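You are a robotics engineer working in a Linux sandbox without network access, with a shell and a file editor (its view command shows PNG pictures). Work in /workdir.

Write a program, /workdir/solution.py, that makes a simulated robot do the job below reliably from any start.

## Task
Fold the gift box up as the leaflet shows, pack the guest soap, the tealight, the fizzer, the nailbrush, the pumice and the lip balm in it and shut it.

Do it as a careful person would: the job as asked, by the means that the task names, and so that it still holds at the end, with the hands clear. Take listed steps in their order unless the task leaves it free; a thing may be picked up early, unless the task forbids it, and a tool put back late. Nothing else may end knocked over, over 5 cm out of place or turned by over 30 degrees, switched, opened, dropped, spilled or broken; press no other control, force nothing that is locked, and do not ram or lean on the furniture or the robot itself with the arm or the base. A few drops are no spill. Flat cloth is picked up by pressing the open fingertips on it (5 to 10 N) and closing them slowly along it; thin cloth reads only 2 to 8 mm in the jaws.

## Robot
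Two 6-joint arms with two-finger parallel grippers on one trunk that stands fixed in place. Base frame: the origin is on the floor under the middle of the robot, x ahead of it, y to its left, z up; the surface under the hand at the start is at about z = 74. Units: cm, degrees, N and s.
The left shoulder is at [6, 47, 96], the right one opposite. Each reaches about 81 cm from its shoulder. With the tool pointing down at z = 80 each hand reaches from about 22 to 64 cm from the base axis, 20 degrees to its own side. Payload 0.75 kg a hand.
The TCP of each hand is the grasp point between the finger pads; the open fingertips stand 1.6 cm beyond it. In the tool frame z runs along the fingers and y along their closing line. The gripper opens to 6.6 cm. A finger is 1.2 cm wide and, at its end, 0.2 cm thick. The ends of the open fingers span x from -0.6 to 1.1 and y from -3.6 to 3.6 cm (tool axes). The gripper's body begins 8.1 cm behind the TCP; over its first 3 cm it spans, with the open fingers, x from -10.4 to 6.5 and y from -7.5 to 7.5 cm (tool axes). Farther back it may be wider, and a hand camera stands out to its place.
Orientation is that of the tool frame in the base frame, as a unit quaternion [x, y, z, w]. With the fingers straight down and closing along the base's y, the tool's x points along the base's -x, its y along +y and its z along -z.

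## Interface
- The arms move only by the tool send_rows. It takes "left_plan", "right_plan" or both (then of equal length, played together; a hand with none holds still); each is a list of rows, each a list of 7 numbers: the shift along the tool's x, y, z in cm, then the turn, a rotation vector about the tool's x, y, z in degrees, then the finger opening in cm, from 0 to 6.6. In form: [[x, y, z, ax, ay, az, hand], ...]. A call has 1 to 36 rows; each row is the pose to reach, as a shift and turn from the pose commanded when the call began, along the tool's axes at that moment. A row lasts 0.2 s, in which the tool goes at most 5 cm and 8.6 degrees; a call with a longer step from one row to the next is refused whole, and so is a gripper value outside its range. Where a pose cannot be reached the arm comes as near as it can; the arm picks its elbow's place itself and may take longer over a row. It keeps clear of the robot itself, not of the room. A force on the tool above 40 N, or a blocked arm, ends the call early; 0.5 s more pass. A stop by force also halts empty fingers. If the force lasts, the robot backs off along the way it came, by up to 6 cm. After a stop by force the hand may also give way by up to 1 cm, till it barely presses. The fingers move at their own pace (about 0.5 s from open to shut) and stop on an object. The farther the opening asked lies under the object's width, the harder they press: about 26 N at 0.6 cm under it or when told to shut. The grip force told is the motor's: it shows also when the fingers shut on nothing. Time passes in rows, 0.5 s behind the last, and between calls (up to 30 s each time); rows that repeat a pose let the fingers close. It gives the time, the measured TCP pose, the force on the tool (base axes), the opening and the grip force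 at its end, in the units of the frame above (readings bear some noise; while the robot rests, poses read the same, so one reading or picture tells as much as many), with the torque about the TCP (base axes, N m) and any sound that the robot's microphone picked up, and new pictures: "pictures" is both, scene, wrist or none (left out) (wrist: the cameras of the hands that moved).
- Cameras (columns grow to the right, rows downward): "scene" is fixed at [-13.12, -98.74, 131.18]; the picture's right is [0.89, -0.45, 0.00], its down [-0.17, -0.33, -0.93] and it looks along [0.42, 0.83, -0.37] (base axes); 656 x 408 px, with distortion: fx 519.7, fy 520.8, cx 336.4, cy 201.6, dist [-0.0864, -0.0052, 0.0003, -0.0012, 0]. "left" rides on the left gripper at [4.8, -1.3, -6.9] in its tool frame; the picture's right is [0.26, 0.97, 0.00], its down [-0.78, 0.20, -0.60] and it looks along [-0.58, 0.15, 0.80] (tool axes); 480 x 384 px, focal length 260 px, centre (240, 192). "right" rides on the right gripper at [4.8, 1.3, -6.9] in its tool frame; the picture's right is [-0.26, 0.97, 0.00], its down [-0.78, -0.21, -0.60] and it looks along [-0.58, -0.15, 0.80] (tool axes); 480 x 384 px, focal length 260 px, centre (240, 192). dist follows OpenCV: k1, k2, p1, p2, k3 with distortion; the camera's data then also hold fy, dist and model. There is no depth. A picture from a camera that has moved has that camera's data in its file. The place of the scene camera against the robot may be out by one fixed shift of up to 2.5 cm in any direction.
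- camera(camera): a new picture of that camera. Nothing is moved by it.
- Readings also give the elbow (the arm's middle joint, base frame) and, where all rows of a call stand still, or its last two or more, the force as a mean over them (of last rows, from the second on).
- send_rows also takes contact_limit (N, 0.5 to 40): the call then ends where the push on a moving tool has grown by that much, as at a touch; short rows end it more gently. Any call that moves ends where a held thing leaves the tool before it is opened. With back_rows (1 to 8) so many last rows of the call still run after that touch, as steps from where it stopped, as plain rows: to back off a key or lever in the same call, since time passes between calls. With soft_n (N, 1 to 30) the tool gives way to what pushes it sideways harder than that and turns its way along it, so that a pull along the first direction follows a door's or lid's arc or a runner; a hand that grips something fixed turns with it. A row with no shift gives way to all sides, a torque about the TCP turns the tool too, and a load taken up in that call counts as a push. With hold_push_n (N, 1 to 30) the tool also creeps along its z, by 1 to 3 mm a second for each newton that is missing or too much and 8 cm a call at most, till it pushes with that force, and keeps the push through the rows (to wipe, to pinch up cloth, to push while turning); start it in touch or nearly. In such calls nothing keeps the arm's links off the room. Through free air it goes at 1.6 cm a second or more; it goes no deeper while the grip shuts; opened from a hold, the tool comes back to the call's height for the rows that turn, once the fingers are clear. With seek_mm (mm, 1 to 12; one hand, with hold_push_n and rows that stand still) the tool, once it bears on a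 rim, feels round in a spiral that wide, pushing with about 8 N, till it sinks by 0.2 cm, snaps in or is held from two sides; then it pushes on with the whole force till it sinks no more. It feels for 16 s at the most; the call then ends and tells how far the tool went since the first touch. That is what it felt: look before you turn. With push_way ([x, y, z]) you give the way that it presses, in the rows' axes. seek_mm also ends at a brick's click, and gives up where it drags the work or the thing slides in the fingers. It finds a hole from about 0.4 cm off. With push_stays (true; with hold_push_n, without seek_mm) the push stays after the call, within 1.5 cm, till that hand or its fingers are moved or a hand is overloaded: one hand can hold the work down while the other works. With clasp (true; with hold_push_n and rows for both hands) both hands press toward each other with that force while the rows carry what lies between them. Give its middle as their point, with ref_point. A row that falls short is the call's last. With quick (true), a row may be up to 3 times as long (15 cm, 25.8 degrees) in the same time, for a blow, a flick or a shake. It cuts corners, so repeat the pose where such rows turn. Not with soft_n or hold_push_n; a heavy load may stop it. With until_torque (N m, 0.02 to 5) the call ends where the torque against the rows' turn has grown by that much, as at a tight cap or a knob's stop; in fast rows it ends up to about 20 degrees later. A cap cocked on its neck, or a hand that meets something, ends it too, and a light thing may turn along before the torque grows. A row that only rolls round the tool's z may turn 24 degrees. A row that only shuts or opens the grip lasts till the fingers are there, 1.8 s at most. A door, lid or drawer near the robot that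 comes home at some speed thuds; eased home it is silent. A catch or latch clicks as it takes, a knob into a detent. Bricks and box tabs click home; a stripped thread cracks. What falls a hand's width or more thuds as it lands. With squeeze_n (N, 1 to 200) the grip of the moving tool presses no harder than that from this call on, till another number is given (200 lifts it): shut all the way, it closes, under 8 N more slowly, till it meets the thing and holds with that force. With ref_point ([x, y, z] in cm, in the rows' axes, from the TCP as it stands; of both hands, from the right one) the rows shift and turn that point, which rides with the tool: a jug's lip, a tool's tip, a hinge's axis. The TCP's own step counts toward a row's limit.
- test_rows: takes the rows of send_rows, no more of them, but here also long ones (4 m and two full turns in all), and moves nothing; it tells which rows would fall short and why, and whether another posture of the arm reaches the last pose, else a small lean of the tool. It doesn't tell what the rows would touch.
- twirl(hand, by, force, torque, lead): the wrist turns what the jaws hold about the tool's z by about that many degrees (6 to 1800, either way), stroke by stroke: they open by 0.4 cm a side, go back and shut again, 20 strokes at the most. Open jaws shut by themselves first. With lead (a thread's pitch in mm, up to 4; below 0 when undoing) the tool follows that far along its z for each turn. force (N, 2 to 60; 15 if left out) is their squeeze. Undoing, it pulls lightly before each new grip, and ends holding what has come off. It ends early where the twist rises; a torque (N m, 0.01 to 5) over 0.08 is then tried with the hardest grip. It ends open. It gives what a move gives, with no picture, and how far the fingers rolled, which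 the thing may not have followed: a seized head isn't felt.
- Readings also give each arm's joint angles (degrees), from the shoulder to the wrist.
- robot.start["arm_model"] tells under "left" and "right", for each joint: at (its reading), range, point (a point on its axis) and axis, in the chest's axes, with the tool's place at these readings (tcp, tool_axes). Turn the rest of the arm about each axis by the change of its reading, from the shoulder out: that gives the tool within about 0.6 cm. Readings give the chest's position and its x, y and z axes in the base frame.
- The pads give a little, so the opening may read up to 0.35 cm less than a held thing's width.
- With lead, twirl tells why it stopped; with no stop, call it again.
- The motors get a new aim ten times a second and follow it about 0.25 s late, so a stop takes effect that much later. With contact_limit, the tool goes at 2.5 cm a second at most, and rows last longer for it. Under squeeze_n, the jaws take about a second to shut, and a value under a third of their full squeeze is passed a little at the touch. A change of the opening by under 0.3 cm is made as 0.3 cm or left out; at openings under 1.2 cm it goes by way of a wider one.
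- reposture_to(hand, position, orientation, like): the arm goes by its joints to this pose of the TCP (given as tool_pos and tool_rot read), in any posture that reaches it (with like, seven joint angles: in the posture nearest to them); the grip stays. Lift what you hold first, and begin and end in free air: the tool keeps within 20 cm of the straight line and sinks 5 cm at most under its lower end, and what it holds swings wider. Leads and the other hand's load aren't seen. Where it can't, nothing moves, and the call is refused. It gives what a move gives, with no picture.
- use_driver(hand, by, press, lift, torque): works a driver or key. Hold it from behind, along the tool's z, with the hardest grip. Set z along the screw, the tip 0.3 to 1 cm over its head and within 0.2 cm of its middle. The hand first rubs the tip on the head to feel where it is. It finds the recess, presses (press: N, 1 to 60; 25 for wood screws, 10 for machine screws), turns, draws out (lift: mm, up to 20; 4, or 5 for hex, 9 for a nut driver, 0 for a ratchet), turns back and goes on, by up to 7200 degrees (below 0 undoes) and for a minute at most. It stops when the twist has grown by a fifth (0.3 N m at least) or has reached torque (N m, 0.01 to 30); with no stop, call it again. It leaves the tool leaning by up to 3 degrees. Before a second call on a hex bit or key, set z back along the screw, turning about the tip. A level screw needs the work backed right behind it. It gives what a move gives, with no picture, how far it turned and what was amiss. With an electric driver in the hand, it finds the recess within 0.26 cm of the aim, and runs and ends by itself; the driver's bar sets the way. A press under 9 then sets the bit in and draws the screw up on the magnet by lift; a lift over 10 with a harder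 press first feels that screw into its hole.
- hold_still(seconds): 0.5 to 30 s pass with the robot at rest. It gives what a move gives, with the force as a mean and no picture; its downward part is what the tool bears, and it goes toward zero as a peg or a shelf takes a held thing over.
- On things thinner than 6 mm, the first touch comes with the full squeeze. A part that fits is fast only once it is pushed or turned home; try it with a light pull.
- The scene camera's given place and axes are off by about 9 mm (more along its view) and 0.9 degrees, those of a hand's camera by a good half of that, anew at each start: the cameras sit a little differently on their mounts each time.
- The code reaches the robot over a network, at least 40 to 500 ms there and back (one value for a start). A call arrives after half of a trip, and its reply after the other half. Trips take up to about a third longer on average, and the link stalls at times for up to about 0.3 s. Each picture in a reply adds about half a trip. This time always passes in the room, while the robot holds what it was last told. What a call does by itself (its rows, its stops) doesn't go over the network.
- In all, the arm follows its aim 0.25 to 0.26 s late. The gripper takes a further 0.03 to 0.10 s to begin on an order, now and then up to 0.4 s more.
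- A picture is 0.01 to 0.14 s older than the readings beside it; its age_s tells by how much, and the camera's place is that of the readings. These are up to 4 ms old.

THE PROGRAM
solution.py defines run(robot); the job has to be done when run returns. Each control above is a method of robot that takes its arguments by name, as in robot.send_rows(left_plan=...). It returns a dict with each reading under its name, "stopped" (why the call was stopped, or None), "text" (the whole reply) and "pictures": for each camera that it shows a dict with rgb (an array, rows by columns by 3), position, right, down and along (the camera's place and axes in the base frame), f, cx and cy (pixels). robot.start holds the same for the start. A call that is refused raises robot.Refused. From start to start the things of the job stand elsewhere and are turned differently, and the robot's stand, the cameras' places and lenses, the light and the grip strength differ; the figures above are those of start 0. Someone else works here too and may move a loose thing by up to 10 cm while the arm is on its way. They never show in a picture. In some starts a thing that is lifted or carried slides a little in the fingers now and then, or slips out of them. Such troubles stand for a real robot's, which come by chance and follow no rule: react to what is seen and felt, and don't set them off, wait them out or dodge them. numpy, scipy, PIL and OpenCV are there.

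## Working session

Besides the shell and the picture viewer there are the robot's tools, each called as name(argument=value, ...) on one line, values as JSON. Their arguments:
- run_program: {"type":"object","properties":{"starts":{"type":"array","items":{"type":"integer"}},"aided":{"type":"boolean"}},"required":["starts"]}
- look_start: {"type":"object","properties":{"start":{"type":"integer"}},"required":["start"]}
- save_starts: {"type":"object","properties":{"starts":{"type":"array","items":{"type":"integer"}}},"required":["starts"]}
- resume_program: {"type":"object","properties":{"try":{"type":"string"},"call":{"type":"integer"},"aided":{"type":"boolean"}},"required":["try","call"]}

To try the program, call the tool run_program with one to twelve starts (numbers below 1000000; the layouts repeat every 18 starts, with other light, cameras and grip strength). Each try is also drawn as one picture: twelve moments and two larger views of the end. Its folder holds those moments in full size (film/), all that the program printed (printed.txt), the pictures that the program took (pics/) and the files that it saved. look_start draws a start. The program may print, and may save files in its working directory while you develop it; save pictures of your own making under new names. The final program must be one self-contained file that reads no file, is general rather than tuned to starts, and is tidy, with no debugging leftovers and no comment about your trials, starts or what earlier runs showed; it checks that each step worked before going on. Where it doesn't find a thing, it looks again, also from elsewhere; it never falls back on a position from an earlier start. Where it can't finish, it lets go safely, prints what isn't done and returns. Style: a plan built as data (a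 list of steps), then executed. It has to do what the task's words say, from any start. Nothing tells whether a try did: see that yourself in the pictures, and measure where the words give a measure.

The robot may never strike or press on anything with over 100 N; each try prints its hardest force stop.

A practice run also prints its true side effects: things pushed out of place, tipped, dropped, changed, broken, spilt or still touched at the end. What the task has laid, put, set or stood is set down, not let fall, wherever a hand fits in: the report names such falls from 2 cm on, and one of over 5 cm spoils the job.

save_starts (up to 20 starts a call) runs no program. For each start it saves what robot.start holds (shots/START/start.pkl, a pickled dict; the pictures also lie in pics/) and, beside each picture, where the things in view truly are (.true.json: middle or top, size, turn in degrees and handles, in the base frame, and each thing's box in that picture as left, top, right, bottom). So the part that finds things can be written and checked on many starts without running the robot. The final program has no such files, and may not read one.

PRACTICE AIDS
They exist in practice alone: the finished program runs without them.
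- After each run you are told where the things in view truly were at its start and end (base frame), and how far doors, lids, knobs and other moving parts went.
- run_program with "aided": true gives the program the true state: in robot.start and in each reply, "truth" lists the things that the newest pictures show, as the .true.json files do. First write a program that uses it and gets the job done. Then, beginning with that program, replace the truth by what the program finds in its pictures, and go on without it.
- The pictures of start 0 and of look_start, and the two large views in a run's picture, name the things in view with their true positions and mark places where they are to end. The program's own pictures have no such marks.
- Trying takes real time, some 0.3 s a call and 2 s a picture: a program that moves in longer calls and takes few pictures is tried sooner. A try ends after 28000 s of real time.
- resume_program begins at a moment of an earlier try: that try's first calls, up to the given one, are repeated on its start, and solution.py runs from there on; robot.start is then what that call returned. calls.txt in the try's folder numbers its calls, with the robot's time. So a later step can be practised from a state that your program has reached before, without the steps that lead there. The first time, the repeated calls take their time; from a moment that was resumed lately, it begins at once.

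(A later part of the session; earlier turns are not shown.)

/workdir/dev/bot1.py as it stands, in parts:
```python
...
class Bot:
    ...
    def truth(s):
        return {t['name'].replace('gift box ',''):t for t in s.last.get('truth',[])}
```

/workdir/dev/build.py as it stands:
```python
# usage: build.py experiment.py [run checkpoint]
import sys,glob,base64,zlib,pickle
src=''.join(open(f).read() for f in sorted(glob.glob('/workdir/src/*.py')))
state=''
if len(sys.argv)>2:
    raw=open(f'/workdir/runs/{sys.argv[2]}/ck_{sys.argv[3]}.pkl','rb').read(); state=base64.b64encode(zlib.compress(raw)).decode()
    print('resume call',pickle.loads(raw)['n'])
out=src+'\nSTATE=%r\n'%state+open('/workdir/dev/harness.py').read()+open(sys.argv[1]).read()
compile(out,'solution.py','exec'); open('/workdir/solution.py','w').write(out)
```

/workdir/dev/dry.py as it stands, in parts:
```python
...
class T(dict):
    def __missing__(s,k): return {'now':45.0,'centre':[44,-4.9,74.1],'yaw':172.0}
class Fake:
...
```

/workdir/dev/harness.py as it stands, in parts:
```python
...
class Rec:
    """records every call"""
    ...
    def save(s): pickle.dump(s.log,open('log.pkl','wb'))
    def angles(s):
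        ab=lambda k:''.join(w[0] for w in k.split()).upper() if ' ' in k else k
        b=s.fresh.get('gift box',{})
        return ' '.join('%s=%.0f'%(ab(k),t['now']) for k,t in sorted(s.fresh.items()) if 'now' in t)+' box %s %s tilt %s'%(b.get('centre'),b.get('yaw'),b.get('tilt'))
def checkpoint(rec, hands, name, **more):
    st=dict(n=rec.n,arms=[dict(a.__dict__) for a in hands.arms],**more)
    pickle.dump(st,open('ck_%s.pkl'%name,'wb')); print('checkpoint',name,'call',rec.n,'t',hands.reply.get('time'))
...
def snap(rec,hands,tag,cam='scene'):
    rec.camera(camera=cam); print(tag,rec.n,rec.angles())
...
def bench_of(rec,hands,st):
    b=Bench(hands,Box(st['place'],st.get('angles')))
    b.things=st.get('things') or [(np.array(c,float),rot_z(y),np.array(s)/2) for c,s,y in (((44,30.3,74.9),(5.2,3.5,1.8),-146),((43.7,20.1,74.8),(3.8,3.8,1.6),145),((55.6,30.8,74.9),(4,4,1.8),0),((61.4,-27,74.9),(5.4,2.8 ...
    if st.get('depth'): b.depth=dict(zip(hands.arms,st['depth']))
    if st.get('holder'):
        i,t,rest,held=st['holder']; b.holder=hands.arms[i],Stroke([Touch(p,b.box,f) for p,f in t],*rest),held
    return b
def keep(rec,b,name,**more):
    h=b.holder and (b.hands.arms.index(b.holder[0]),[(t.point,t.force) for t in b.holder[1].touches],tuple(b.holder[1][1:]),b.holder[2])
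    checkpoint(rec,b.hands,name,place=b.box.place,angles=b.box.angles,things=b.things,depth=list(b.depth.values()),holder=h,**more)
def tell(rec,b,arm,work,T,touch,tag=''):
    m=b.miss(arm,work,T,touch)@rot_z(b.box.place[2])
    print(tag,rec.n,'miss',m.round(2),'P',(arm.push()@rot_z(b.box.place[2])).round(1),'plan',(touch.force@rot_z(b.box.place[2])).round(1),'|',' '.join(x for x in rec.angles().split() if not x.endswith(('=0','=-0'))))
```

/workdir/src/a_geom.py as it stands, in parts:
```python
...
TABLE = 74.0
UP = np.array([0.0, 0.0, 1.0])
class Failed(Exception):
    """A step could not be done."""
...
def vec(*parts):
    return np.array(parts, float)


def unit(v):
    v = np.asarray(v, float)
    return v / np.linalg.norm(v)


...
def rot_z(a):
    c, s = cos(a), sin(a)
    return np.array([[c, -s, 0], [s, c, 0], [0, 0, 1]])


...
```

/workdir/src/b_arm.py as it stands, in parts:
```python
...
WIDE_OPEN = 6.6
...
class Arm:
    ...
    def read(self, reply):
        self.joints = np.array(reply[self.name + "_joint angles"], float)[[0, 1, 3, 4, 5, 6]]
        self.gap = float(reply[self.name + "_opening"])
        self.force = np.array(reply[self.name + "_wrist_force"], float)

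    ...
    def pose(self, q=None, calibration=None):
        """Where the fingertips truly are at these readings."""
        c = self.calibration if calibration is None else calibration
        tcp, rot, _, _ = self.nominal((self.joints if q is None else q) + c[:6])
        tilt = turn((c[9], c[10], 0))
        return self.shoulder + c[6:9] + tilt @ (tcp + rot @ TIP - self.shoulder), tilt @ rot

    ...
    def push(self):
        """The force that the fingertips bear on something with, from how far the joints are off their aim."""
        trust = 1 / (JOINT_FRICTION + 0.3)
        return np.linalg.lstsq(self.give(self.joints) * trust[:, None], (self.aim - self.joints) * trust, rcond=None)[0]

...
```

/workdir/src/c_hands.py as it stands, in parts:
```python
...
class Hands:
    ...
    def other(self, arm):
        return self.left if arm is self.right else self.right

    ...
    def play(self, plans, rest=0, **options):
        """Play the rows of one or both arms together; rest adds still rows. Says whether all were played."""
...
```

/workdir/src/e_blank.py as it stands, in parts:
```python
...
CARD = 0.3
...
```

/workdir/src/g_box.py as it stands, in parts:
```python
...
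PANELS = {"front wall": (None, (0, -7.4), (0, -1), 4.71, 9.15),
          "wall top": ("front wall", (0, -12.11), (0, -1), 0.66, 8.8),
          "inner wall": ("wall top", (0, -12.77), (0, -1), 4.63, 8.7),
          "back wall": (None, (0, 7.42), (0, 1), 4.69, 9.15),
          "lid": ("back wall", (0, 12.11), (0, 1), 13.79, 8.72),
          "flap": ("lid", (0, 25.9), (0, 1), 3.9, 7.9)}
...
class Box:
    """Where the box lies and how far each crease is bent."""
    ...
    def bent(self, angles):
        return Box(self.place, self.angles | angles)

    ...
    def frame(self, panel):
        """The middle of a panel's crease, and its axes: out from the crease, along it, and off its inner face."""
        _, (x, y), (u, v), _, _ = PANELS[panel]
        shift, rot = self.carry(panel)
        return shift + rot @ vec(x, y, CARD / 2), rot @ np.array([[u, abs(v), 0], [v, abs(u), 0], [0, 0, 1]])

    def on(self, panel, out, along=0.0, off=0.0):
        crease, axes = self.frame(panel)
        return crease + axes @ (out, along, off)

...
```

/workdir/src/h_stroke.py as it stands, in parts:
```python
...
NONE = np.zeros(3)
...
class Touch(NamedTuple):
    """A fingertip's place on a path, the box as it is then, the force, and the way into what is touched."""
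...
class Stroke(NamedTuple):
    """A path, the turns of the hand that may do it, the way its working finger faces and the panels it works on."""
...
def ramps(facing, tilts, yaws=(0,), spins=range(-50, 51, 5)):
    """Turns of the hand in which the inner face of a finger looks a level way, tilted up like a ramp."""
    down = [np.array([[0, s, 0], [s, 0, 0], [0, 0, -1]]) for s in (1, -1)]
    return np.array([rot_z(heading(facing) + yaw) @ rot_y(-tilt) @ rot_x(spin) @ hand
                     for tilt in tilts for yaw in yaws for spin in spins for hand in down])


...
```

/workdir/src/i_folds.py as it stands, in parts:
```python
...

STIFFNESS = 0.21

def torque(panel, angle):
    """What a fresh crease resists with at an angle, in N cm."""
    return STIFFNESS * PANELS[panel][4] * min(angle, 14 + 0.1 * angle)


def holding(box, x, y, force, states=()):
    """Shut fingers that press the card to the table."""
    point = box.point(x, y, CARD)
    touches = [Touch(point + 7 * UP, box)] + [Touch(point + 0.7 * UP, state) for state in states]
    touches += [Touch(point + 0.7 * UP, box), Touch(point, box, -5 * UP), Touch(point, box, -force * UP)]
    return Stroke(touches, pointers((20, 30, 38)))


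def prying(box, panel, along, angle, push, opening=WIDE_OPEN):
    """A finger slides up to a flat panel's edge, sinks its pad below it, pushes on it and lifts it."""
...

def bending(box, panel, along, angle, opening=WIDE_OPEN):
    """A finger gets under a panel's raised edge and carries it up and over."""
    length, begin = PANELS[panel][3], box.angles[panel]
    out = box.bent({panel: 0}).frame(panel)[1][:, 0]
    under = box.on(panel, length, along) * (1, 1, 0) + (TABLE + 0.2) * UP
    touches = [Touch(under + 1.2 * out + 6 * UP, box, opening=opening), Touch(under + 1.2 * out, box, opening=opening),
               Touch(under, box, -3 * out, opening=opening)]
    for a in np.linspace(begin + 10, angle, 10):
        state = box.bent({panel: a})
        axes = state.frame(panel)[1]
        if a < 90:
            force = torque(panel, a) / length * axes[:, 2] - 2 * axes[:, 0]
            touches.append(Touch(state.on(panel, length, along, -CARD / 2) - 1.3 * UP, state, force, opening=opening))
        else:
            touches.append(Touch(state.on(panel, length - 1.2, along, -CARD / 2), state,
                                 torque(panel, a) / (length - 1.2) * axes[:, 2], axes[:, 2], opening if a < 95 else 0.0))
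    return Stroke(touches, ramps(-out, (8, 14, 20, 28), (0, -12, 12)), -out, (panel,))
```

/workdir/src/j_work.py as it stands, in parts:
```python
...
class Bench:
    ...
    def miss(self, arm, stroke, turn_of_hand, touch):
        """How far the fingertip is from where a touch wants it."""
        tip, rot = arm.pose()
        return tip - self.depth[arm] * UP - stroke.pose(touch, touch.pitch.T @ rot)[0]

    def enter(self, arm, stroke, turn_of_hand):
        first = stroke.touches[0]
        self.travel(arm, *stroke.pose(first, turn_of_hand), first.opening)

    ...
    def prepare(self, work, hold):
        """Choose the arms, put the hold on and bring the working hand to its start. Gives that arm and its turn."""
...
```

resume_program(try="027_start2", call=14, aided=true)

```text
start 2: the program ran to its end; ended at 83 s after 16 calls; force stops 0; side effects: gift box is still touched; picture: runs/028_start2/film.png
truly, at the start (base frame, cm): gift box middle [44.0, -4.9, 74.1], turned 172.0 degrees; guest soap middle [44.0, 30.3, 74.9], turned -146.0 degrees; gift box inside top [44.0, -5.1, 74.3], turned 172.0 degrees; tealight middle [43.7, 20.1, 74.8], turned 145.0 degrees; fizzer middle [55.6, 30.8, 74.9], turned -121.0 degrees; nailbrush middle [61.4, -27.0, 74.9], turned 167.0 degrees; pumice middle [54.0, -47.4, 74.9], turned -47.0 degrees; lip balm middle [44.0, -40.2, 74.9], turned 29.0 degrees; gift box right front ear middle [34.0, 6.6, 74.1], turned to -0.0 degrees (shut 90.0, open 0.0); gift box inner wall middle [46.1, 10.0, 74.1], turned to 0.0 degrees (shut 90.0, open 0.0); gift box wall top middle [45.8, 7.4, 74.1], turned to -0.0 degrees (shut 90.0, open 0.0); gift box front wall middle [45.4, 4.8, 74.1], turned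 to -0.0 degrees (shut 90.0, open 0.0); gift box right back ear middle [31.3, -12.9, 74.1], turned to 0.0 degrees (shut 90.0, open 0.0); gift box right side middle [32.6, -3.3, 74.1], turned to 0.0 degrees (shut 90.0, open 0.0); gift box right lid wing middle [30.9, -22.6, 74.1], turned to 0.0 degrees (shut 90.0, open 0.0); gift box back wall middle [42.7, -14.6, 74.1], turned to -0.0 degrees (shut 90.0, open 0.0)
truly, at the end (base frame, cm): gift box middle [44.1, -4.8, 74.1], turned 172.0 degrees; guest soap middle [44.0, 30.3, 74.9], turned -146.0 degrees; gift box inside top [44.1, -5.0, 74.3], turned 172.0 degrees; tealight middle [43.7, 20.1, 74.8], turned 145.0 degrees; fizzer middle [55.6, 30.8, 74.9], turned -121.0 degrees; nailbrush middle [61.4, -27.0, 74.9], turned 167.0 degrees; pumice middle [54.0, -47.4, 74.9], turned -47.0 degrees; lip balm middle [44.0, -40.2, 74.9], turned 29.0 degrees; gift box right side middle [33.5, -3.3, 75.9], turned to 49.0 degrees (shut 90.0, open 0.0); gift box back wall middle [42.8, -14.5, 74.1], turned to 0.0 degrees (shut 90.0, open 0.0); gift box front wall middle [45.5, 4.8, 74.2], turned to 0.0 degrees (shut 90.0, open 0.0); gift box left side middle [55.5, -6.5, 74.2], turned to 0.0 degrees (shut 90.0, open 0.0); gift box right front ear middle [34.9, 6.6, 75.9], turned to 0.0 degrees (shut 90.0, open 0.0); gift box right back ear middle [32.2, -13.0, 75.9], turned to 0.0 degrees (shut 90.0, open 0.0); gift box wall top middle [45.9, 7.5, 74.2], turned to -0.0 degrees (shut 90.0, open 0.0); gift box left back ear middle [54.1, -16.1, 74.2], turned to 0.1 degrees (shut 90.0, open 0.0)
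truly, parts that move: gift box right front ear turns from 90 (shut) to 0 (open) degrees: -0 at the start, -0 to -0 on the way, 0 at the end; gift box inner wall turns from 90 (shut) to 0 (open) degrees: 0 at the start, 0 to 0 on the way, -0 at the end; gift box wall top turns from 90 (shut) to 0 (open) degrees: -0 at the start, -0 to -0 on the way, -0 at the end; gift box front wall turns from 90 (shut) to 0 (open) degrees: -0 at the start, -0 to -0 on the way, 0 at the end; gift box right back ear turns from 90 (shut) to 0 (open) degrees: 0 at the start, 0 to 0 on the way, 0 at the end; gift box right side turns from 90 (shut) to 0 (open) degrees: 0 at the start, 0 to 87 on the way, 49 at the end; gift box right lid wing turns from 90 (shut) to 0 (open) degrees: 0 at the start, 0 to 0 on the way, 0 at the end; gift box back wall turns from 90 (shut) to 0 (open) degrees: -0 at the start, -0 to -0 on the way, 0 at the end
lift 15 miss [ 0.16 -0.39 -0.48] P [-20.3  10.5  -7.2] plan [-12.9   0.   -3. ] | RS=30 box [44.1, -4.8, 74.1] 172.0 tilt 0
 free BW=0 FW=0 LBE=0 LS=0 RBE=0 RFE=0 RS=12 WT=-0 box [44.1, -4.8, 74.1] 172.0 tilt 0
under 17 miss [-0.09 -0.33 -0.01] P [-7.   6.5 -4.7] plan [-3.  0.  0.] | RS=10 box [44.1, -4.8, 74.1] 172.0 tilt 0
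 bend 21 18 miss [-0.07 -0.21  0.21] P [-13.3  13.8  -6. ] plan [-3.7  0.   4. ] | RS=16 box [44.1, -4.9, 74.1] 172.0 tilt 0
 bend 36 19 miss [ 0.22 -0.19 -0.06] P [-11.4   8.8  -2. ] plan [-4.9  0.   3.3] | RS=27 box [44.1, -4.9, 74.1] 172.0 tilt 0
 bend 51 20 miss [ 0.47 -0.25 -0.14] P [-18.1  15.6  -6.6] plan [-5.9  0.   2.2] | RS=39 box [44.1, -4.9, 74.1] 172.0 tilt 0
 bend 66 21 miss [-0.66 -0.14  0.66] P [-10.6   6.8  -6.5] plan [-6.7 -0.   0.8] | RS=73 box [44.1, -4.9, 74.1] 172.0 tilt 0
 bend 80 22 miss [-0.67 -0.38  0.28] P [-6.3  1.2 -2.5] plan [-7.1 -0.  -0.9] | RS=87 box [44.1, -4.9, 74.1] 172.0 tilt 0
 bend 95 23 miss [-3.26 -2.27  0.26] P [ 1.  -1.5  0.5] plan [-9.8 -0.  -1. ] | RS=64 box [44.1, -4.9, 74.1] 172.0 tilt 0
 bend 110 24 miss [-3.22 -2.67 -0.1 ] P [ 1.9 -2.   1.3] plan [-9.8  0.  -3.7] | RS=64 box [44.1, -4.8, 74.1] 172.0 tilt 0
 bend 125 25 miss [-2.69 -2.71 -0.71] P [-2.6  3.  -1.8] plan [-9.1 -0.  -6.4] | RS=64 box [44.1, -4.8, 74.1] 172.0 tilt 0
 bend 140 26 miss [-2.11 -2.51 -1.28] P [ 1.8 -1.8  1.6] plan [-7.5  0.  -9. ] | RS=64 box [44.1, -4.8, 74.1] 172.0 tilt 0
 bend 155 27 miss [-1.37 -2.06 -1.41] P [-4.   5.1 -5.8] plan [ -5.2  -0.  -11.2] | RS=64 box [44.1, -4.8, 74.1] 172.0 tilt 0
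 held 28 miss [-1.46 -1.97 -1.3 ] P [-3.5  4.6 -5.9] plan [ -5.2  -0.  -11.2] | RS=64 box [44.1, -4.8, 74.1] 172.0 tilt 0
 free BW=0 FW=0 LBE=0 LS=0 RBE=0 RFE=0 RS=52 WT=-0 box [44.1, -4.8, 74.1] 172.0 tilt 0
checkpoint side call 30 t 82.9
```

```bash
cd /workdir; python3 - <<'EOF'
s=open('/workdir/src/i_folds.py').read()
s=s.replace('STIFFNESS = 0.21','STIFFNESS = 0.08').replace('min(angle, 14 + 0.1 * angle)','min(1.5 * angle, 18 + 0.33 * angle)')
a=s.index('def bending')
s=s[:a]+'''def bending(box, panel, along, angle):
    """A finger gets under a panel's raised edge, carries it up and over, and goes back."""
    length, begin = PANELS[panel][3], box.angles[panel]
    out = box.bent({panel: 0}).frame(panel)[1][:, 0]
    under = box.on(panel, length, along) * (1, 1, 0) + (TABLE + 0.2) * UP

    def at(a, share=1.0):
        state = box.bent({panel: a})
        normal = state.frame(panel)[1][:, 2]
        if a < 90:
            point = state.on(panel, length, along, -CARD / 2) - 1.5 * UP
            return Touch(np.maximum(point, under * UP - 99 * (1 - UP)), state, share * torque(panel, a) / length * normal,
                         opening=WIDE_OPEN if share == 1 else 0.0)
        return Touch(state.on(panel, length - 1.5, along, -CARD / 2), state,
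                     share * torque(panel, a) / (length - 1.5) * normal, normal, WIDE_OPEN if a < 100 and share == 1 else 0.0)

    start = [Touch(under + 1.2 * out + 6 * UP, box, opening=WIDE_OPEN), Touch(under + 1.2 * out, box, opening=WIDE_OPEN),
             Touch(under, box, -3 * out, opening=WIDE_OPEN)]
    over = [at(a) for a in np.linspace(begin + 18, angle, 9)]
    back = [at(angle - 25, 0.5), at(angle - 50, 0.2), at(angle - 80, 0), at(angle - 100, 0)]
    back.append(back[-1]._replace(point=back[-1].point + 5 * UP))
    return Stroke(start + over + back, ramps(-out, (8, 14, 20, 28), (0, -12, 12)), -out, (panel,))
'''
open('/workdir/src/i_folds.py','w').write(s)
s=open('/workdir/src/j_work.py').read()
s=s.replace('''    def enter(self''','''    def drive(self, arm, stroke, turn_of_hand, touches, most=14.0):
        """Play touches one by one and adapt the push so that the fingertip keeps up. Gives the last lag."""
        extra = 0.0
        for k, touch in enumerate(touches + touches[-1:] * 3):
            way = unit(touch.force)
            if not self.run(arm, stroke, turn_of_hand, [touch._replace(force=touch.force + extra * way)], 6.0, 0, pictures='scene'):
                raise Failed("the %s hand was stopped" % arm.name)
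            lag = -self.miss(arm, stroke, turn_of_hand, touch) @ way
            tell(self.hands.robot, self, arm, stroke, turn_of_hand, touch, ' %.1f+%.1f' % (np.linalg.norm(touch.force), extra))
            if k >= len(touches) - 1 and lag < 0.25:
                break
            give = (arm.pose(arm.joints + arm.give(arm.joints) @ way)[0] - arm.pose()[0]) @ way
            extra = np.clip(extra + 0.8 * lag / give, -0.7 * np.linalg.norm(touch.force), most)
        return lag

    def drag(self, shift):
        """The holding hand slides the box over the table."""
        arm, hold, held = self.holder
        press = hold.touches[-1]
        begin = arm.pose()[0]
        pull = press._replace(force=2.5 * unit(shift) - 7 * UP)
        self.run(arm, hold, held, [pull, pull._replace(point=press.point + shift),
                                   press._replace(point=press.point + shift, force=-7 * UP)], 4)
        moved = (arm.pose()[0] - begin) * (1, 1, 0)
        self.box = Box(self.box.place + moved, self.box.angles)
        self.holder = arm, hold._replace(touches=[t._replace(point=t.point + moved) for t in hold.touches]), held

    def enter(self''')
open('/workdir/src/j_work.py','w').write(s)
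s=open('/workdir/dev/harness.py').read()
s=s.replace(",'P',(arm.push()@rot_z(b.box.place[2])).round(1),'plan',(touch.force@rot_z(b.box.place[2])).round(1)",",'F',(arm.force@rot_z(b.box.place[2])).round(0)")
s=s.replace("' '.join(x for x in rec.angles().split() if not x.endswith(('=0','=-0'))))","rec.news())")
s=s.replace("def checkpoint(",'''def _news(s):
    now=dict(x.split('=') for x in s.angles().split(' box')[0].split()); now['box']=s.angles().split(' box')[1]
    old=s.__dict__.setdefault('_old',{}); out=' '.join('%s=%s'%(k,v) for k,v in now.items() if old.get(k,'0')!=v.replace('-0','0') and 'None' not in v)
    old.update({k:v.replace('-0','0') for k,v in now.items()}); return out
Rec.news=_news
def truth_place(rec,b,offset=(0.5,0.05,0.6)):
    t=rec.truth['gift box']; p=vec(*t['centre'][:2],t['yaw'])+offset; print('  place',b.box.place.round(2),'->',p.round(2)); b.box=Box(p,b.box.angles)
def checkpoint(''')
open('/workdir/dev/harness.py','w').write(s)
EOF
cat > exp/e17.py <<'EOF'
def side(rec,b,p,arm,T,along=0):
    w=prying(b.box,p,along,38,12); out=-w.facing; t=w.touches
    b.run(arm,w,T,t[1:],pictures='scene'); tell(rec,b,arm,w,T,t[-1],'lift')
    e=t[-1]
    b.run(arm,w,T,[e._replace(force=NONE),e._replace(force=NONE,point=e.point+2.5*out)],pictures='scene'); print(' free',rec.news())
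    w=bending(b.box.bent({p:12}),p,along,155); t=w.touches
    b.run(arm,w,T,t[1:3])
    b.drive(arm,w,T,t[3:12])
    b.hands.play({arm:[(arm.aim,arm.opening)]},10,pictures='scene'); print(' held',rec.news())
    b.run(arm,w,T,t[12:],pictures='scene'); print(' free',rec.news())
    b.box.angles[p]=rec.truth[p]['now']
def run(robot):
    rec,hands,st=begin(robot); b=bench_of(rec,hands,st); T=st['T']; arm=hands.other(b.holder[0])
    try:
        side(rec,b,'right side',arm,T)
        keep(rec,b,'side1')
        b.drag(vec(-4,-2,0)); snap(rec,hands,'dragged'); truth_place(rec,b)
        p='left side'
        w=prying(b.box,p,2,38,12); w2=bending(b.box.bent({p:12}),p,2,155)
        arm,T=b.prepare(w._replace(touches=w.touches+w2.touches),holding(b.box,2,-1,20)); b.depth[arm]=0.15
        keep(rec,b,'hover2',T=T)
        side(rec,b,p,arm,T,2)
        keep(rec,b,'side2')
    finally: rec.save()
EOF
python3 dev/build.py exp/e17.py 027_start2 hover && sed -i "s/\[44,-4.9,74.1\]/[40,-6.9,74.1]/" dev/dry.py && python3 dev/dry.py
```

```text
resume call 14
dry ok, 66 s
left min [ 51.  36.  72.  18.  26. 122.] max [ 58.  53.  87.  26.  39. 131.] step [1. 3. 5. 1. 2. 1.]
right min [25. -5. 73.  0. 35. -3.] max [ 38.  54.  98.  68.  80. 107.] step [1. 5. 4. 6. 4. 8.]
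```

resume_program(try="027_start2", call=14, aided=true)

```text
start 2: the program ran to its end; ended at 130 s after 36 calls; force stops 0; side effects: gift box is still touched; picture: runs/029_start2/film.png
truly, at the start (base frame, cm): gift box middle [44.0, -4.9, 74.1], turned 172.0 degrees; guest soap middle [44.0, 30.3, 74.9], turned -146.0 degrees; gift box inside top [44.0, -5.1, 74.3], turned 172.0 degrees; tealight middle [43.7, 20.1, 74.8], turned 145.0 degrees; fizzer middle [55.6, 30.8, 74.9], turned -121.0 degrees; nailbrush middle [61.4, -27.0, 74.9], turned 167.0 degrees; pumice middle [54.0, -47.4, 74.9], turned -47.0 degrees; lip balm middle [44.0, -40.2, 74.9], turned 29.0 degrees; gift box right front ear middle [34.0, 6.6, 74.1], turned to -0.0 degrees (shut 90.0, open 0.0); gift box inner wall middle [46.1, 10.0, 74.1], turned to 0.0 degrees (shut 90.0, open 0.0); gift box wall top middle [45.8, 7.4, 74.1], turned to -0.0 degrees (shut 90.0, open 0.0); gift box front wall middle [45.4, 4.8, 74.1], turned to -0.0 degrees (shut 90.0, open 0.0); gift box right back ear middle [31.3, -12.9, 74.1], turned to 0.0 degrees (shut 90.0, open 0.0); gift box right side middle [32.6, -3.3, 74.1], turned to 0.0 degrees (shut 90.0, open 0.0); gift box right lid wing middle [30.9, -22.6, 74.1], turned to 0.0 degrees (shut 90.0, open 0.0); gift box back wall middle [42.7, -14.6, 74.1], turned to -0.0 degrees (shut 90.0, open 0.0)
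truly, at the end (base frame, cm): gift box middle [40.7, -7.2, 74.1], turned 174.0 degrees; guest soap middle [44.0, 30.3, 74.9], turned -146.0 degrees; gift box inside top [40.7, -7.4, 74.3], turned 174.0 degrees; tealight middle [43.7, 20.1, 74.8], turned 145.0 degrees; fizzer middle [55.6, 30.8, 74.9], turned -121.0 degrees; nailbrush middle [61.4, -27.0, 74.9], turned 167.0 degrees; pumice middle [54.0, -47.4, 74.9], turned -47.0 degrees; lip balm middle [44.0, -40.2, 74.9], turned 29.0 degrees; gift box left side middle [51.4, -8.2, 76.0], turned to 49.6 degrees (shut 90.0, open 0.0); gift box front wall middle [41.7, 2.5, 74.2], turned to 0.0 degrees (shut 90.0, open 0.0); gift box right side middle [30.1, -6.1, 75.9], turned to 48.3 degrees (shut 90.0, open 0.0); gift box left back ear middle [50.4, -17.9, 75.9], turned to -1.2 degrees (shut 90.0, open 0.0); gift box wall top middle [42.0, 5.2, 74.2], turned to -0.0 degrees (shut 90.0, open 0.0); gift box back wall middle [39.7, -16.9, 74.2], turned to 0.0 degrees (shut 90.0, open 0.0); gift box right front ear middle [31.1, 3.8, 75.9], turned to 0.0 degrees (shut 90.0, open 0.0); gift box inner wall middle [42.2, 7.9, 74.2], turned to -0.0 degrees (shut 90.0, open 0.0)
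truly, parts that move: gift box right front ear turns from 90 (shut) to 0 (open) degrees: -0 at the start, -0 to -0 on the way, 0 at the end; gift box inner wall turns from 90 (shut) to 0 (open) degrees: 0 at the start, 0 to 0 on the way, -0 at the end; gift box wall top turns from 90 (shut) to 0 (open) degrees: -0 at the start, -0 to -0 on the way, -0 at the end; gift box front wall turns from 90 (shut) to 0 (open) degrees: -0 at the start, -0 to 0.1 on the way, 0 at the end; gift box right back ear turns from 90 (shut) to 0 (open) degrees: 0 at the start, 0 to 0 on the way, 0 at the end; gift box right side turns from 90 (shut) to 0 (open) degrees: 0 at the start, 0 to 116.1 on the way, 48.3 at the end; gift box right lid wing turns from 90 (shut) to 0 (open) degrees: 0 at the start, 0 to 0 on the way, 0 at the end; gift box back wall turns from 90 (shut) to 0 (open) degrees: -0 at the start, -0 to -0 on the way, 0 at the end
lift 15 miss [ 0.49 -0.45 -1.03] F [13.  0. -7.] | RS=22 box= [44.1, -4.8, 74.1] 172.0 tilt 0
 free RS=6
 3.3+0.0 18 miss [ 0.41 -0.2  -0.33] F [ 5. -5. -6.] | RS=9
 3.9+1.4 19 miss [ 0.84 -0.12 -0.43] F [ 9. -1. -8.] | RS=21 box= [44.2, -4.9, 74.1] 172.0 tilt 0
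 4.6+3.6 20 miss [0.91 0.13 0.09] F [16. -6. -0.] | RS=40 box= [44.4, -4.9, 74.1] 173.0 tilt 0
 5.2+5.3 21 miss [-2.08 -0.92  0.96] F [13. -8.  2.] | RS=101
 8.5+0.4 22 miss [-1.97 -1.05  0.69] F [12. -6.  4.] | RS=116 box= [44.4, -4.8, 74.1] 173.0 tilt 0
 9.4+-4.2 23 miss [-1.51 -1.1  -0.02] F [-9.  9. -6.] | RS=64
 10.3+-6.6 24 miss [-0.89 -0.82 -0.12] F [ 9. -9.  2.] | 
 11.2+-7.2 25 miss [-0.6  -0.76 -0.28] F [10. -9.  3.] | 
 12.1+-7.8 26 miss [-0.26 -0.56 -0.51] F [ 10. -10.   3.] | 
 held 
 free RS=48 box= [44.4, -4.8, 74.1] 172.0 tilt 0
checkpoint side1 call 28 t 77.8
dragged 30 BW=0 FW=0 LBE=0 LS=0 RBE=0 RFE=0 RS=48 WT=-0 box [40.7, -6.8, 74.1] 175.0 tilt 0
  place [ 40.53  -7.02 172.66] -> [ 41.2   -6.75 175.6 ]
cast 0.32 right
checkpoint hover2 call 36 t 97.6
lift 37 miss [-0.08 -0.02 -0.43] F [-19.  -4.  -4.] | LS=30 box= [40.6, -7.1, 74.1] 174.0 tilt 0
 free LS=11
 3.3+0.0 40 miss [-0.04 -0.28  0.18] F [-13.  -8.  -8.] | LS=22
 3.9+-0.7 41 miss [-0.35 -0.04  0.29] F [-15.  -8.  -8.] | LS=35
 4.6+-0.5 42 miss [-0.45 -0.06  0.6 ] F [-17.  -6.  -6.] | LS=51
 5.2+-0.1 43 miss [-0.59 -0.08  0.77] F [-15.  -3.  -2.] | LS=66
 8.5+1.1 44 miss [ 0.86 -0.73  0.11] F [-13.  -2.  -2.] | LS=106
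 9.4+-1.1 45 miss [ 2.63 -1.61 -0.84] F [9. 7. 3.] | LBE=-1 LFE=-1 LS=66 box= [40.7, -7.2, 74.1] 174.0 tilt 0
 10.3+-6.6 46 miss [ 1.18 -0.6  -0.64] F [-10.  -9.  -6.] | 
 11.2+-7.2 47 miss [ 1.05 -0.36 -0.74] F [-10.  -6.  -6.] | 
 12.1+-7.8 48 miss [ 0.67 -0.18 -0.44] F [-5. -3. -1.] | 
 held 
 free LS=50
checkpoint side2 call 50 t 129.9
```

```bash
cd /workdir; python3 - <<'EOF'
s=open('/workdir/src/i_folds.py').read()
s=s.replace('STIFFNESS = 0.08\n\n\n','').replace('return STIFFNESS * PANELS[panel][4] * min(1.5 * angle, 18 + 0.33 * angle)','return PANELS[panel][4] * np.interp(angle, (0, 16, 90, 160), (0, 3.3, 3.5, 5.6))')
a=s.index('def bending')
s=s[:a]+'''def bending(box, panel, along, angle):
    """A finger gets under a panel's raised edge, carries it up and over, and goes back."""
    length, begin = PANELS[panel][3], box.angles[panel]
    out = box.bent({panel: 0}).frame(panel)[1][:, 0]
    under = box.on(panel, length, along) * (1, 1, 0) + (TABLE + 0.2) * UP

    def at(a, share=1.0):
        state = box.bent({panel: a})
        normal = state.frame(panel)[1][:, 2]
        if a < 90:
            point = state.on(panel, length, along, -CARD / 2)
            return Touch(point - UP * min(1.5, point[2] - under[2]), state, share * torque(panel, a) / length * normal)
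        return Touch(state.on(panel, length - 1.5, along, -CARD / 2), state,
                     share * torque(panel, a) / (length - 1.2) * normal, normal)

    start = [Touch(under + 1.2 * out + 6 * UP, box), Touch(under + 1.2 * out, box), Touch(under, box, -3 * out)]
    over = [at(a) for a in (30, 45, 60, 75, *np.linspace(90, angle, 5))]
    back = [at(angle - 25, 0.5), at(angle - 50, 0.2), at(angle - 80, 0), at(angle - 100, 0)]
    back.append(back[-1]._replace(point=back[-1].point + 5 * UP))
    touches = [touch._replace(opening=WIDE_OPEN) for touch in start + over + back]
    return Stroke(touches, ramps(-out, (8, 14, 20, 28), (0, -12, 12)), -out, (panel,))
'''
open('/workdir/src/i_folds.py','w').write(s)
s=open('/workdir/src/j_work.py').read()
s=s.replace("extra + 0.8 * lag / give","extra + 0.6 * lag / give")
open('/workdir/src/j_work.py','w').write(s)
EOF
cat > exp/e17.py <<'EOF'
def side(rec,b,p,along,hold_at):
    w=prying(b.box,p,along,40,12); out=-w.facing; t=w.touches; w2=bending(b.box.bent({p:12}),p,along,155)
    arm,T=b.prepare(w._replace(touches=w.touches+w2.touches),holding(b.box,*hold_at,20)); b.depth[arm]=0.18
    keep(rec,b,'hover'+p[0],T=T)
    b.run(arm,w,T,t[1:],pictures='scene'); tell(rec,b,arm,w,T,t[-1],'lift')
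    e=t[-1]
    b.run(arm,w,T,[e._replace(force=NONE),e._replace(force=NONE,point=e.point+2.5*out)],pictures='scene'); print(' free',rec.news())
    w=w2; t=w.touches
    b.run(arm,w,T,t[1:7],pictures='scene'); tell(rec,b,arm,w,T,t[6],'75')
    b.drive(arm,w,T,t[7:12])
    b.hands.play({arm:[(arm.aim,arm.opening)]},10,pictures='scene'); print(' held',rec.news())
    b.run(arm,w,T,t[12:],pictures='scene'); print(' free',rec.news())
    b.box.angles[p]=rec.truth[p]['now']
def run(robot):
    rec,hands,st=begin(robot); b=bench_of(rec,hands,st)
    try:
        side(rec,b,'right side',-2,(-1,2))
        keep(rec,b,'side1')
        b.drag(vec(-4,-2,0)); snap(rec,hands,'dragged'); truth_place(rec,b)
        side(rec,b,'left side',2,(2,-2))
        keep(rec,b,'side2')
    finally: rec.save()
EOF
python3 dev/build.py exp/e17.py 005_start2 survey && python3 dev/dry.py
```

```text
resume call 9
dry ok, 77 s
left min [  25.   -5.   70.    0.   27. -138.] max [ 57.  53. 100.  52.  80. 152.] step [ 3.  4.  2.  6.  4. 14.]
right min [ 13.  -7.  75.   0.  25. -96.] max [ 41.  54. 134.  68.  80. 133.] step [ 2.  6.  4.  6.  5. 10.]
```

resume_program(try="005_start2", call=9, aided=true)

```text
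start 2: the program ran to its end; ended at 126 s after 37 calls; force stops 0; side effects: gift box is still touched; picture: runs/030_start2/film.png
truly, at the start (base frame, cm): gift box middle [44.0, -4.9, 74.1], turned 172.0 degrees; guest soap middle [44.0, 30.3, 74.9], turned -146.0 degrees; gift box inside top [44.0, -5.1, 74.3], turned 172.0 degrees; tealight middle [43.7, 20.1, 74.8], turned 145.0 degrees; fizzer middle [55.6, 30.8, 74.9], turned -121.0 degrees; nailbrush middle [61.4, -27.0, 74.9], turned 167.0 degrees; pumice middle [54.0, -47.4, 74.9], turned -47.0 degrees; lip balm middle [44.0, -40.2, 74.9], turned 29.0 degrees; gift box right front ear middle [34.0, 6.6, 74.1], turned to -0.0 degrees (shut 90.0, open 0.0); gift box inner wall middle [46.1, 10.0, 74.1], turned to 0.0 degrees (shut 90.0, open 0.0); gift box wall top middle [45.8, 7.4, 74.1], turned to -0.0 degrees (shut 90.0, open 0.0); gift box front wall middle [45.4, 4.8, 74.1], turned to -0.0 degrees (shut 90.0, open 0.0); gift box right back ear middle [31.3, -12.9, 74.1], turned to 0.0 degrees (shut 90.0, open 0.0); gift box right side middle [32.6, -3.3, 74.1], turned to 0.0 degrees (shut 90.0, open 0.0); gift box right lid wing middle [30.9, -22.6, 74.1], turned to 0.0 degrees (shut 90.0, open 0.0); gift box back wall middle [42.7, -14.6, 74.1], turned to -0.0 degrees (shut 90.0, open 0.0)
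truly, at the end (base frame, cm): gift box middle [41.3, -7.0, 74.1], turned 168.0 degrees; guest soap middle [44.0, 30.3, 74.9], turned -146.0 degrees; gift box inside top [41.3, -7.1, 74.3], turned 168.0 degrees; tealight middle [43.7, 20.1, 74.8], turned 145.0 degrees; fizzer middle [55.6, 30.8, 74.9], turned -121.0 degrees; nailbrush middle [61.4, -27.0, 74.9], turned 167.0 degrees; pumice middle [54.0, -47.4, 74.9], turned -47.0 degrees; lip balm middle [44.0, -40.2, 74.9], turned 29.0 degrees; gift box front wall middle [43.3, 2.6, 74.2], turned to 0.1 degrees (shut 90.0, open 0.0); gift box left side middle [50.2, -8.8, 76.5], turned to 92.3 degrees (shut 90.0, open 0.0); gift box right side middle [32.1, -5.0, 76.5], turned to 83.7 degrees (shut 90.0, open 0.0); gift box wall top middle [43.9, 5.2, 74.2], turned to -0.0 degrees (shut 90.0, open 0.0); gift box left back ear middle [49.9, -18.1, 76.6], turned to -37.7 degrees (shut 90.0, open 0.0); gift box right front ear middle [33.7, 4.8, 76.4], turned to -9.7 degrees (shut 90.0, open 0.0); gift box inner wall middle [44.4, 7.8, 74.2], turned to -0.0 degrees (shut 90.0, open 0.0); gift box back wall middle [39.3, -16.5, 74.1], turned to 0.0 degrees (shut 90.0, open 0.0)
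truly, parts that move: gift box right front ear turns from 90 (shut) to 0 (open) degrees: -0 at the start, -25.4 to -0 on the way, -9.7 at the end; gift box inner wall turns from 90 (shut) to 0 (open) degrees: 0 at the start, 0 to 0 on the way, -0 at the end; gift box wall top turns from 90 (shut) to 0 (open) degrees: -0 at the start, -0 to -0 on the way, -0 at the end; gift box front wall turns from 90 (shut) to 0 (open) degrees: -0 at the start, -0 to 0.1 on the way, 0.1 at the end; gift box right back ear turns from 90 (shut) to 0 (open) degrees: 0 at the start, -25.3 to 0 on the way, -9.7 at the end; gift box right side turns from 90 (shut) to 0 (open) degrees: 0 at the start, 0 to 145.4 on the way, 83.7 at the end; gift box right lid wing turns from 90 (shut) to 0 (open) degrees: 0 at the start, 0 to 0 on the way, 0 at the end; gift box back wall turns from 90 (shut) to 0 (open) degrees: -0 at the start, -0 to -0 on the way, 0 at the end
cast 0.49 left
checkpoint hoverr call 14 t 45.8
lift 15 miss [ 0.05 -1.13 -1.12] F [14. -2. -8.] | RS=22 box= [44.5, -4.5, 74.1] 170.0 tilt 0
 free RS=5
75 17 miss [0.87 0.17 0.21] F [ 19. -12.   7.] | RS=50 box= [44.9, -4.7, 74.1] 170.0 tilt 0
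 7.0+0.0 18 miss [-0.71 -0.29  0.4 ] F [15. -6.  4.] | RS=88
 8.0+-1.3 19 miss [-0.58 -0.29  0.3 ] F [15. -7.  5.] | RS=100
 8.9+-2.3 20 miss [-0.52 -0.27  0.26] F [13. -5.  6.] | RS=115
 9.9+-3.0 21 miss [-0.27 -0.47 -0.15] F [14. -8.  7.] | RS=134
 10.9+-3.9 22 miss [ 0.03 -0.38  0.42] F [ 15. -16.  18.] | RBE=-8 RFE=-8 RS=140
 10.9+-2.5 23 miss [-0.04 -0.41  0.21] F [ 15. -13.  17.] | RBE=-20 RFE=-20 RS=144
 held RBE=-25 RFE=-25 RS=145
 free RBE=-10 RFE=-10 RS=84
checkpoint side1 call 25 t 74.3
dragged 27 BW=0 FW=0 LBE=0 LS=0 RBE=-10 RFE=-10 RS=84 WT=-0 box [41.2, -6.7, 74.1] 171.0 tilt 0
  place [ 40.53  -6.98 172.66] -> [ 41.7   -6.65 171.6 ]
cast 0.39 right
checkpoint hoverl call 33 t 93.2
lift 34 miss [ 4.91 -2.95 -1.74] F [-9. -8. -6.] | LS=3 box= [41.6, -6.8, 74.1] 170.0 tilt 0
 free 
75 36 miss [ 0.02 -0.25  0.37] F [-12.  -3.  -3.] | LS=74 box= [41.3, -6.9, 74.1] 168.0 tilt 0
 7.0+0.0 37 miss [ 0.25 -0.46  0.33] F [-14.  -2.  -2.] | LS=96
 8.0+-0.5 38 miss [ 0.74 -0.57 -0.02] F [-10.  -3.  -1.] | LS=120
 8.9+-1.7 39 miss [ 0.68 -0.57 -0.22] F [-12.  -7.  -4.] | LS=134
 9.9+-2.9 40 miss [-0.02 -0.53  0.32] F [-13.  -7.  -0.] | LBE=-2 LFE=-2 LS=136
 10.9+-2.4 41 miss [-0.4  -0.47  0.74] F [-7.  0. 16.] | LBE=-9 LFE=-9 LS=140 box= [41.3, -7.0, 74.1] 168.0 tilt 0
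 10.9+-0.2 42 miss [-0.18 -0.54  0.6 ] F [-3.  1. 15.] | LBE=-21 LFE=-21 LS=144
 10.9+1.5 43 miss [-0.13 -0.51  0.42] F [-7.  1. 16.] | LBE=-29 LFE=-29 LS=147
 10.9+2.6 44 miss [-0.01 -0.52  0.36] F [-3.  1. 14.] | LBE=-37 LFE=-37 LS=149
 held LBE=-73 LFE=-73 LS=159
 free LBE=-38 LS=92
checkpoint side2 call 46 t 125.4
```

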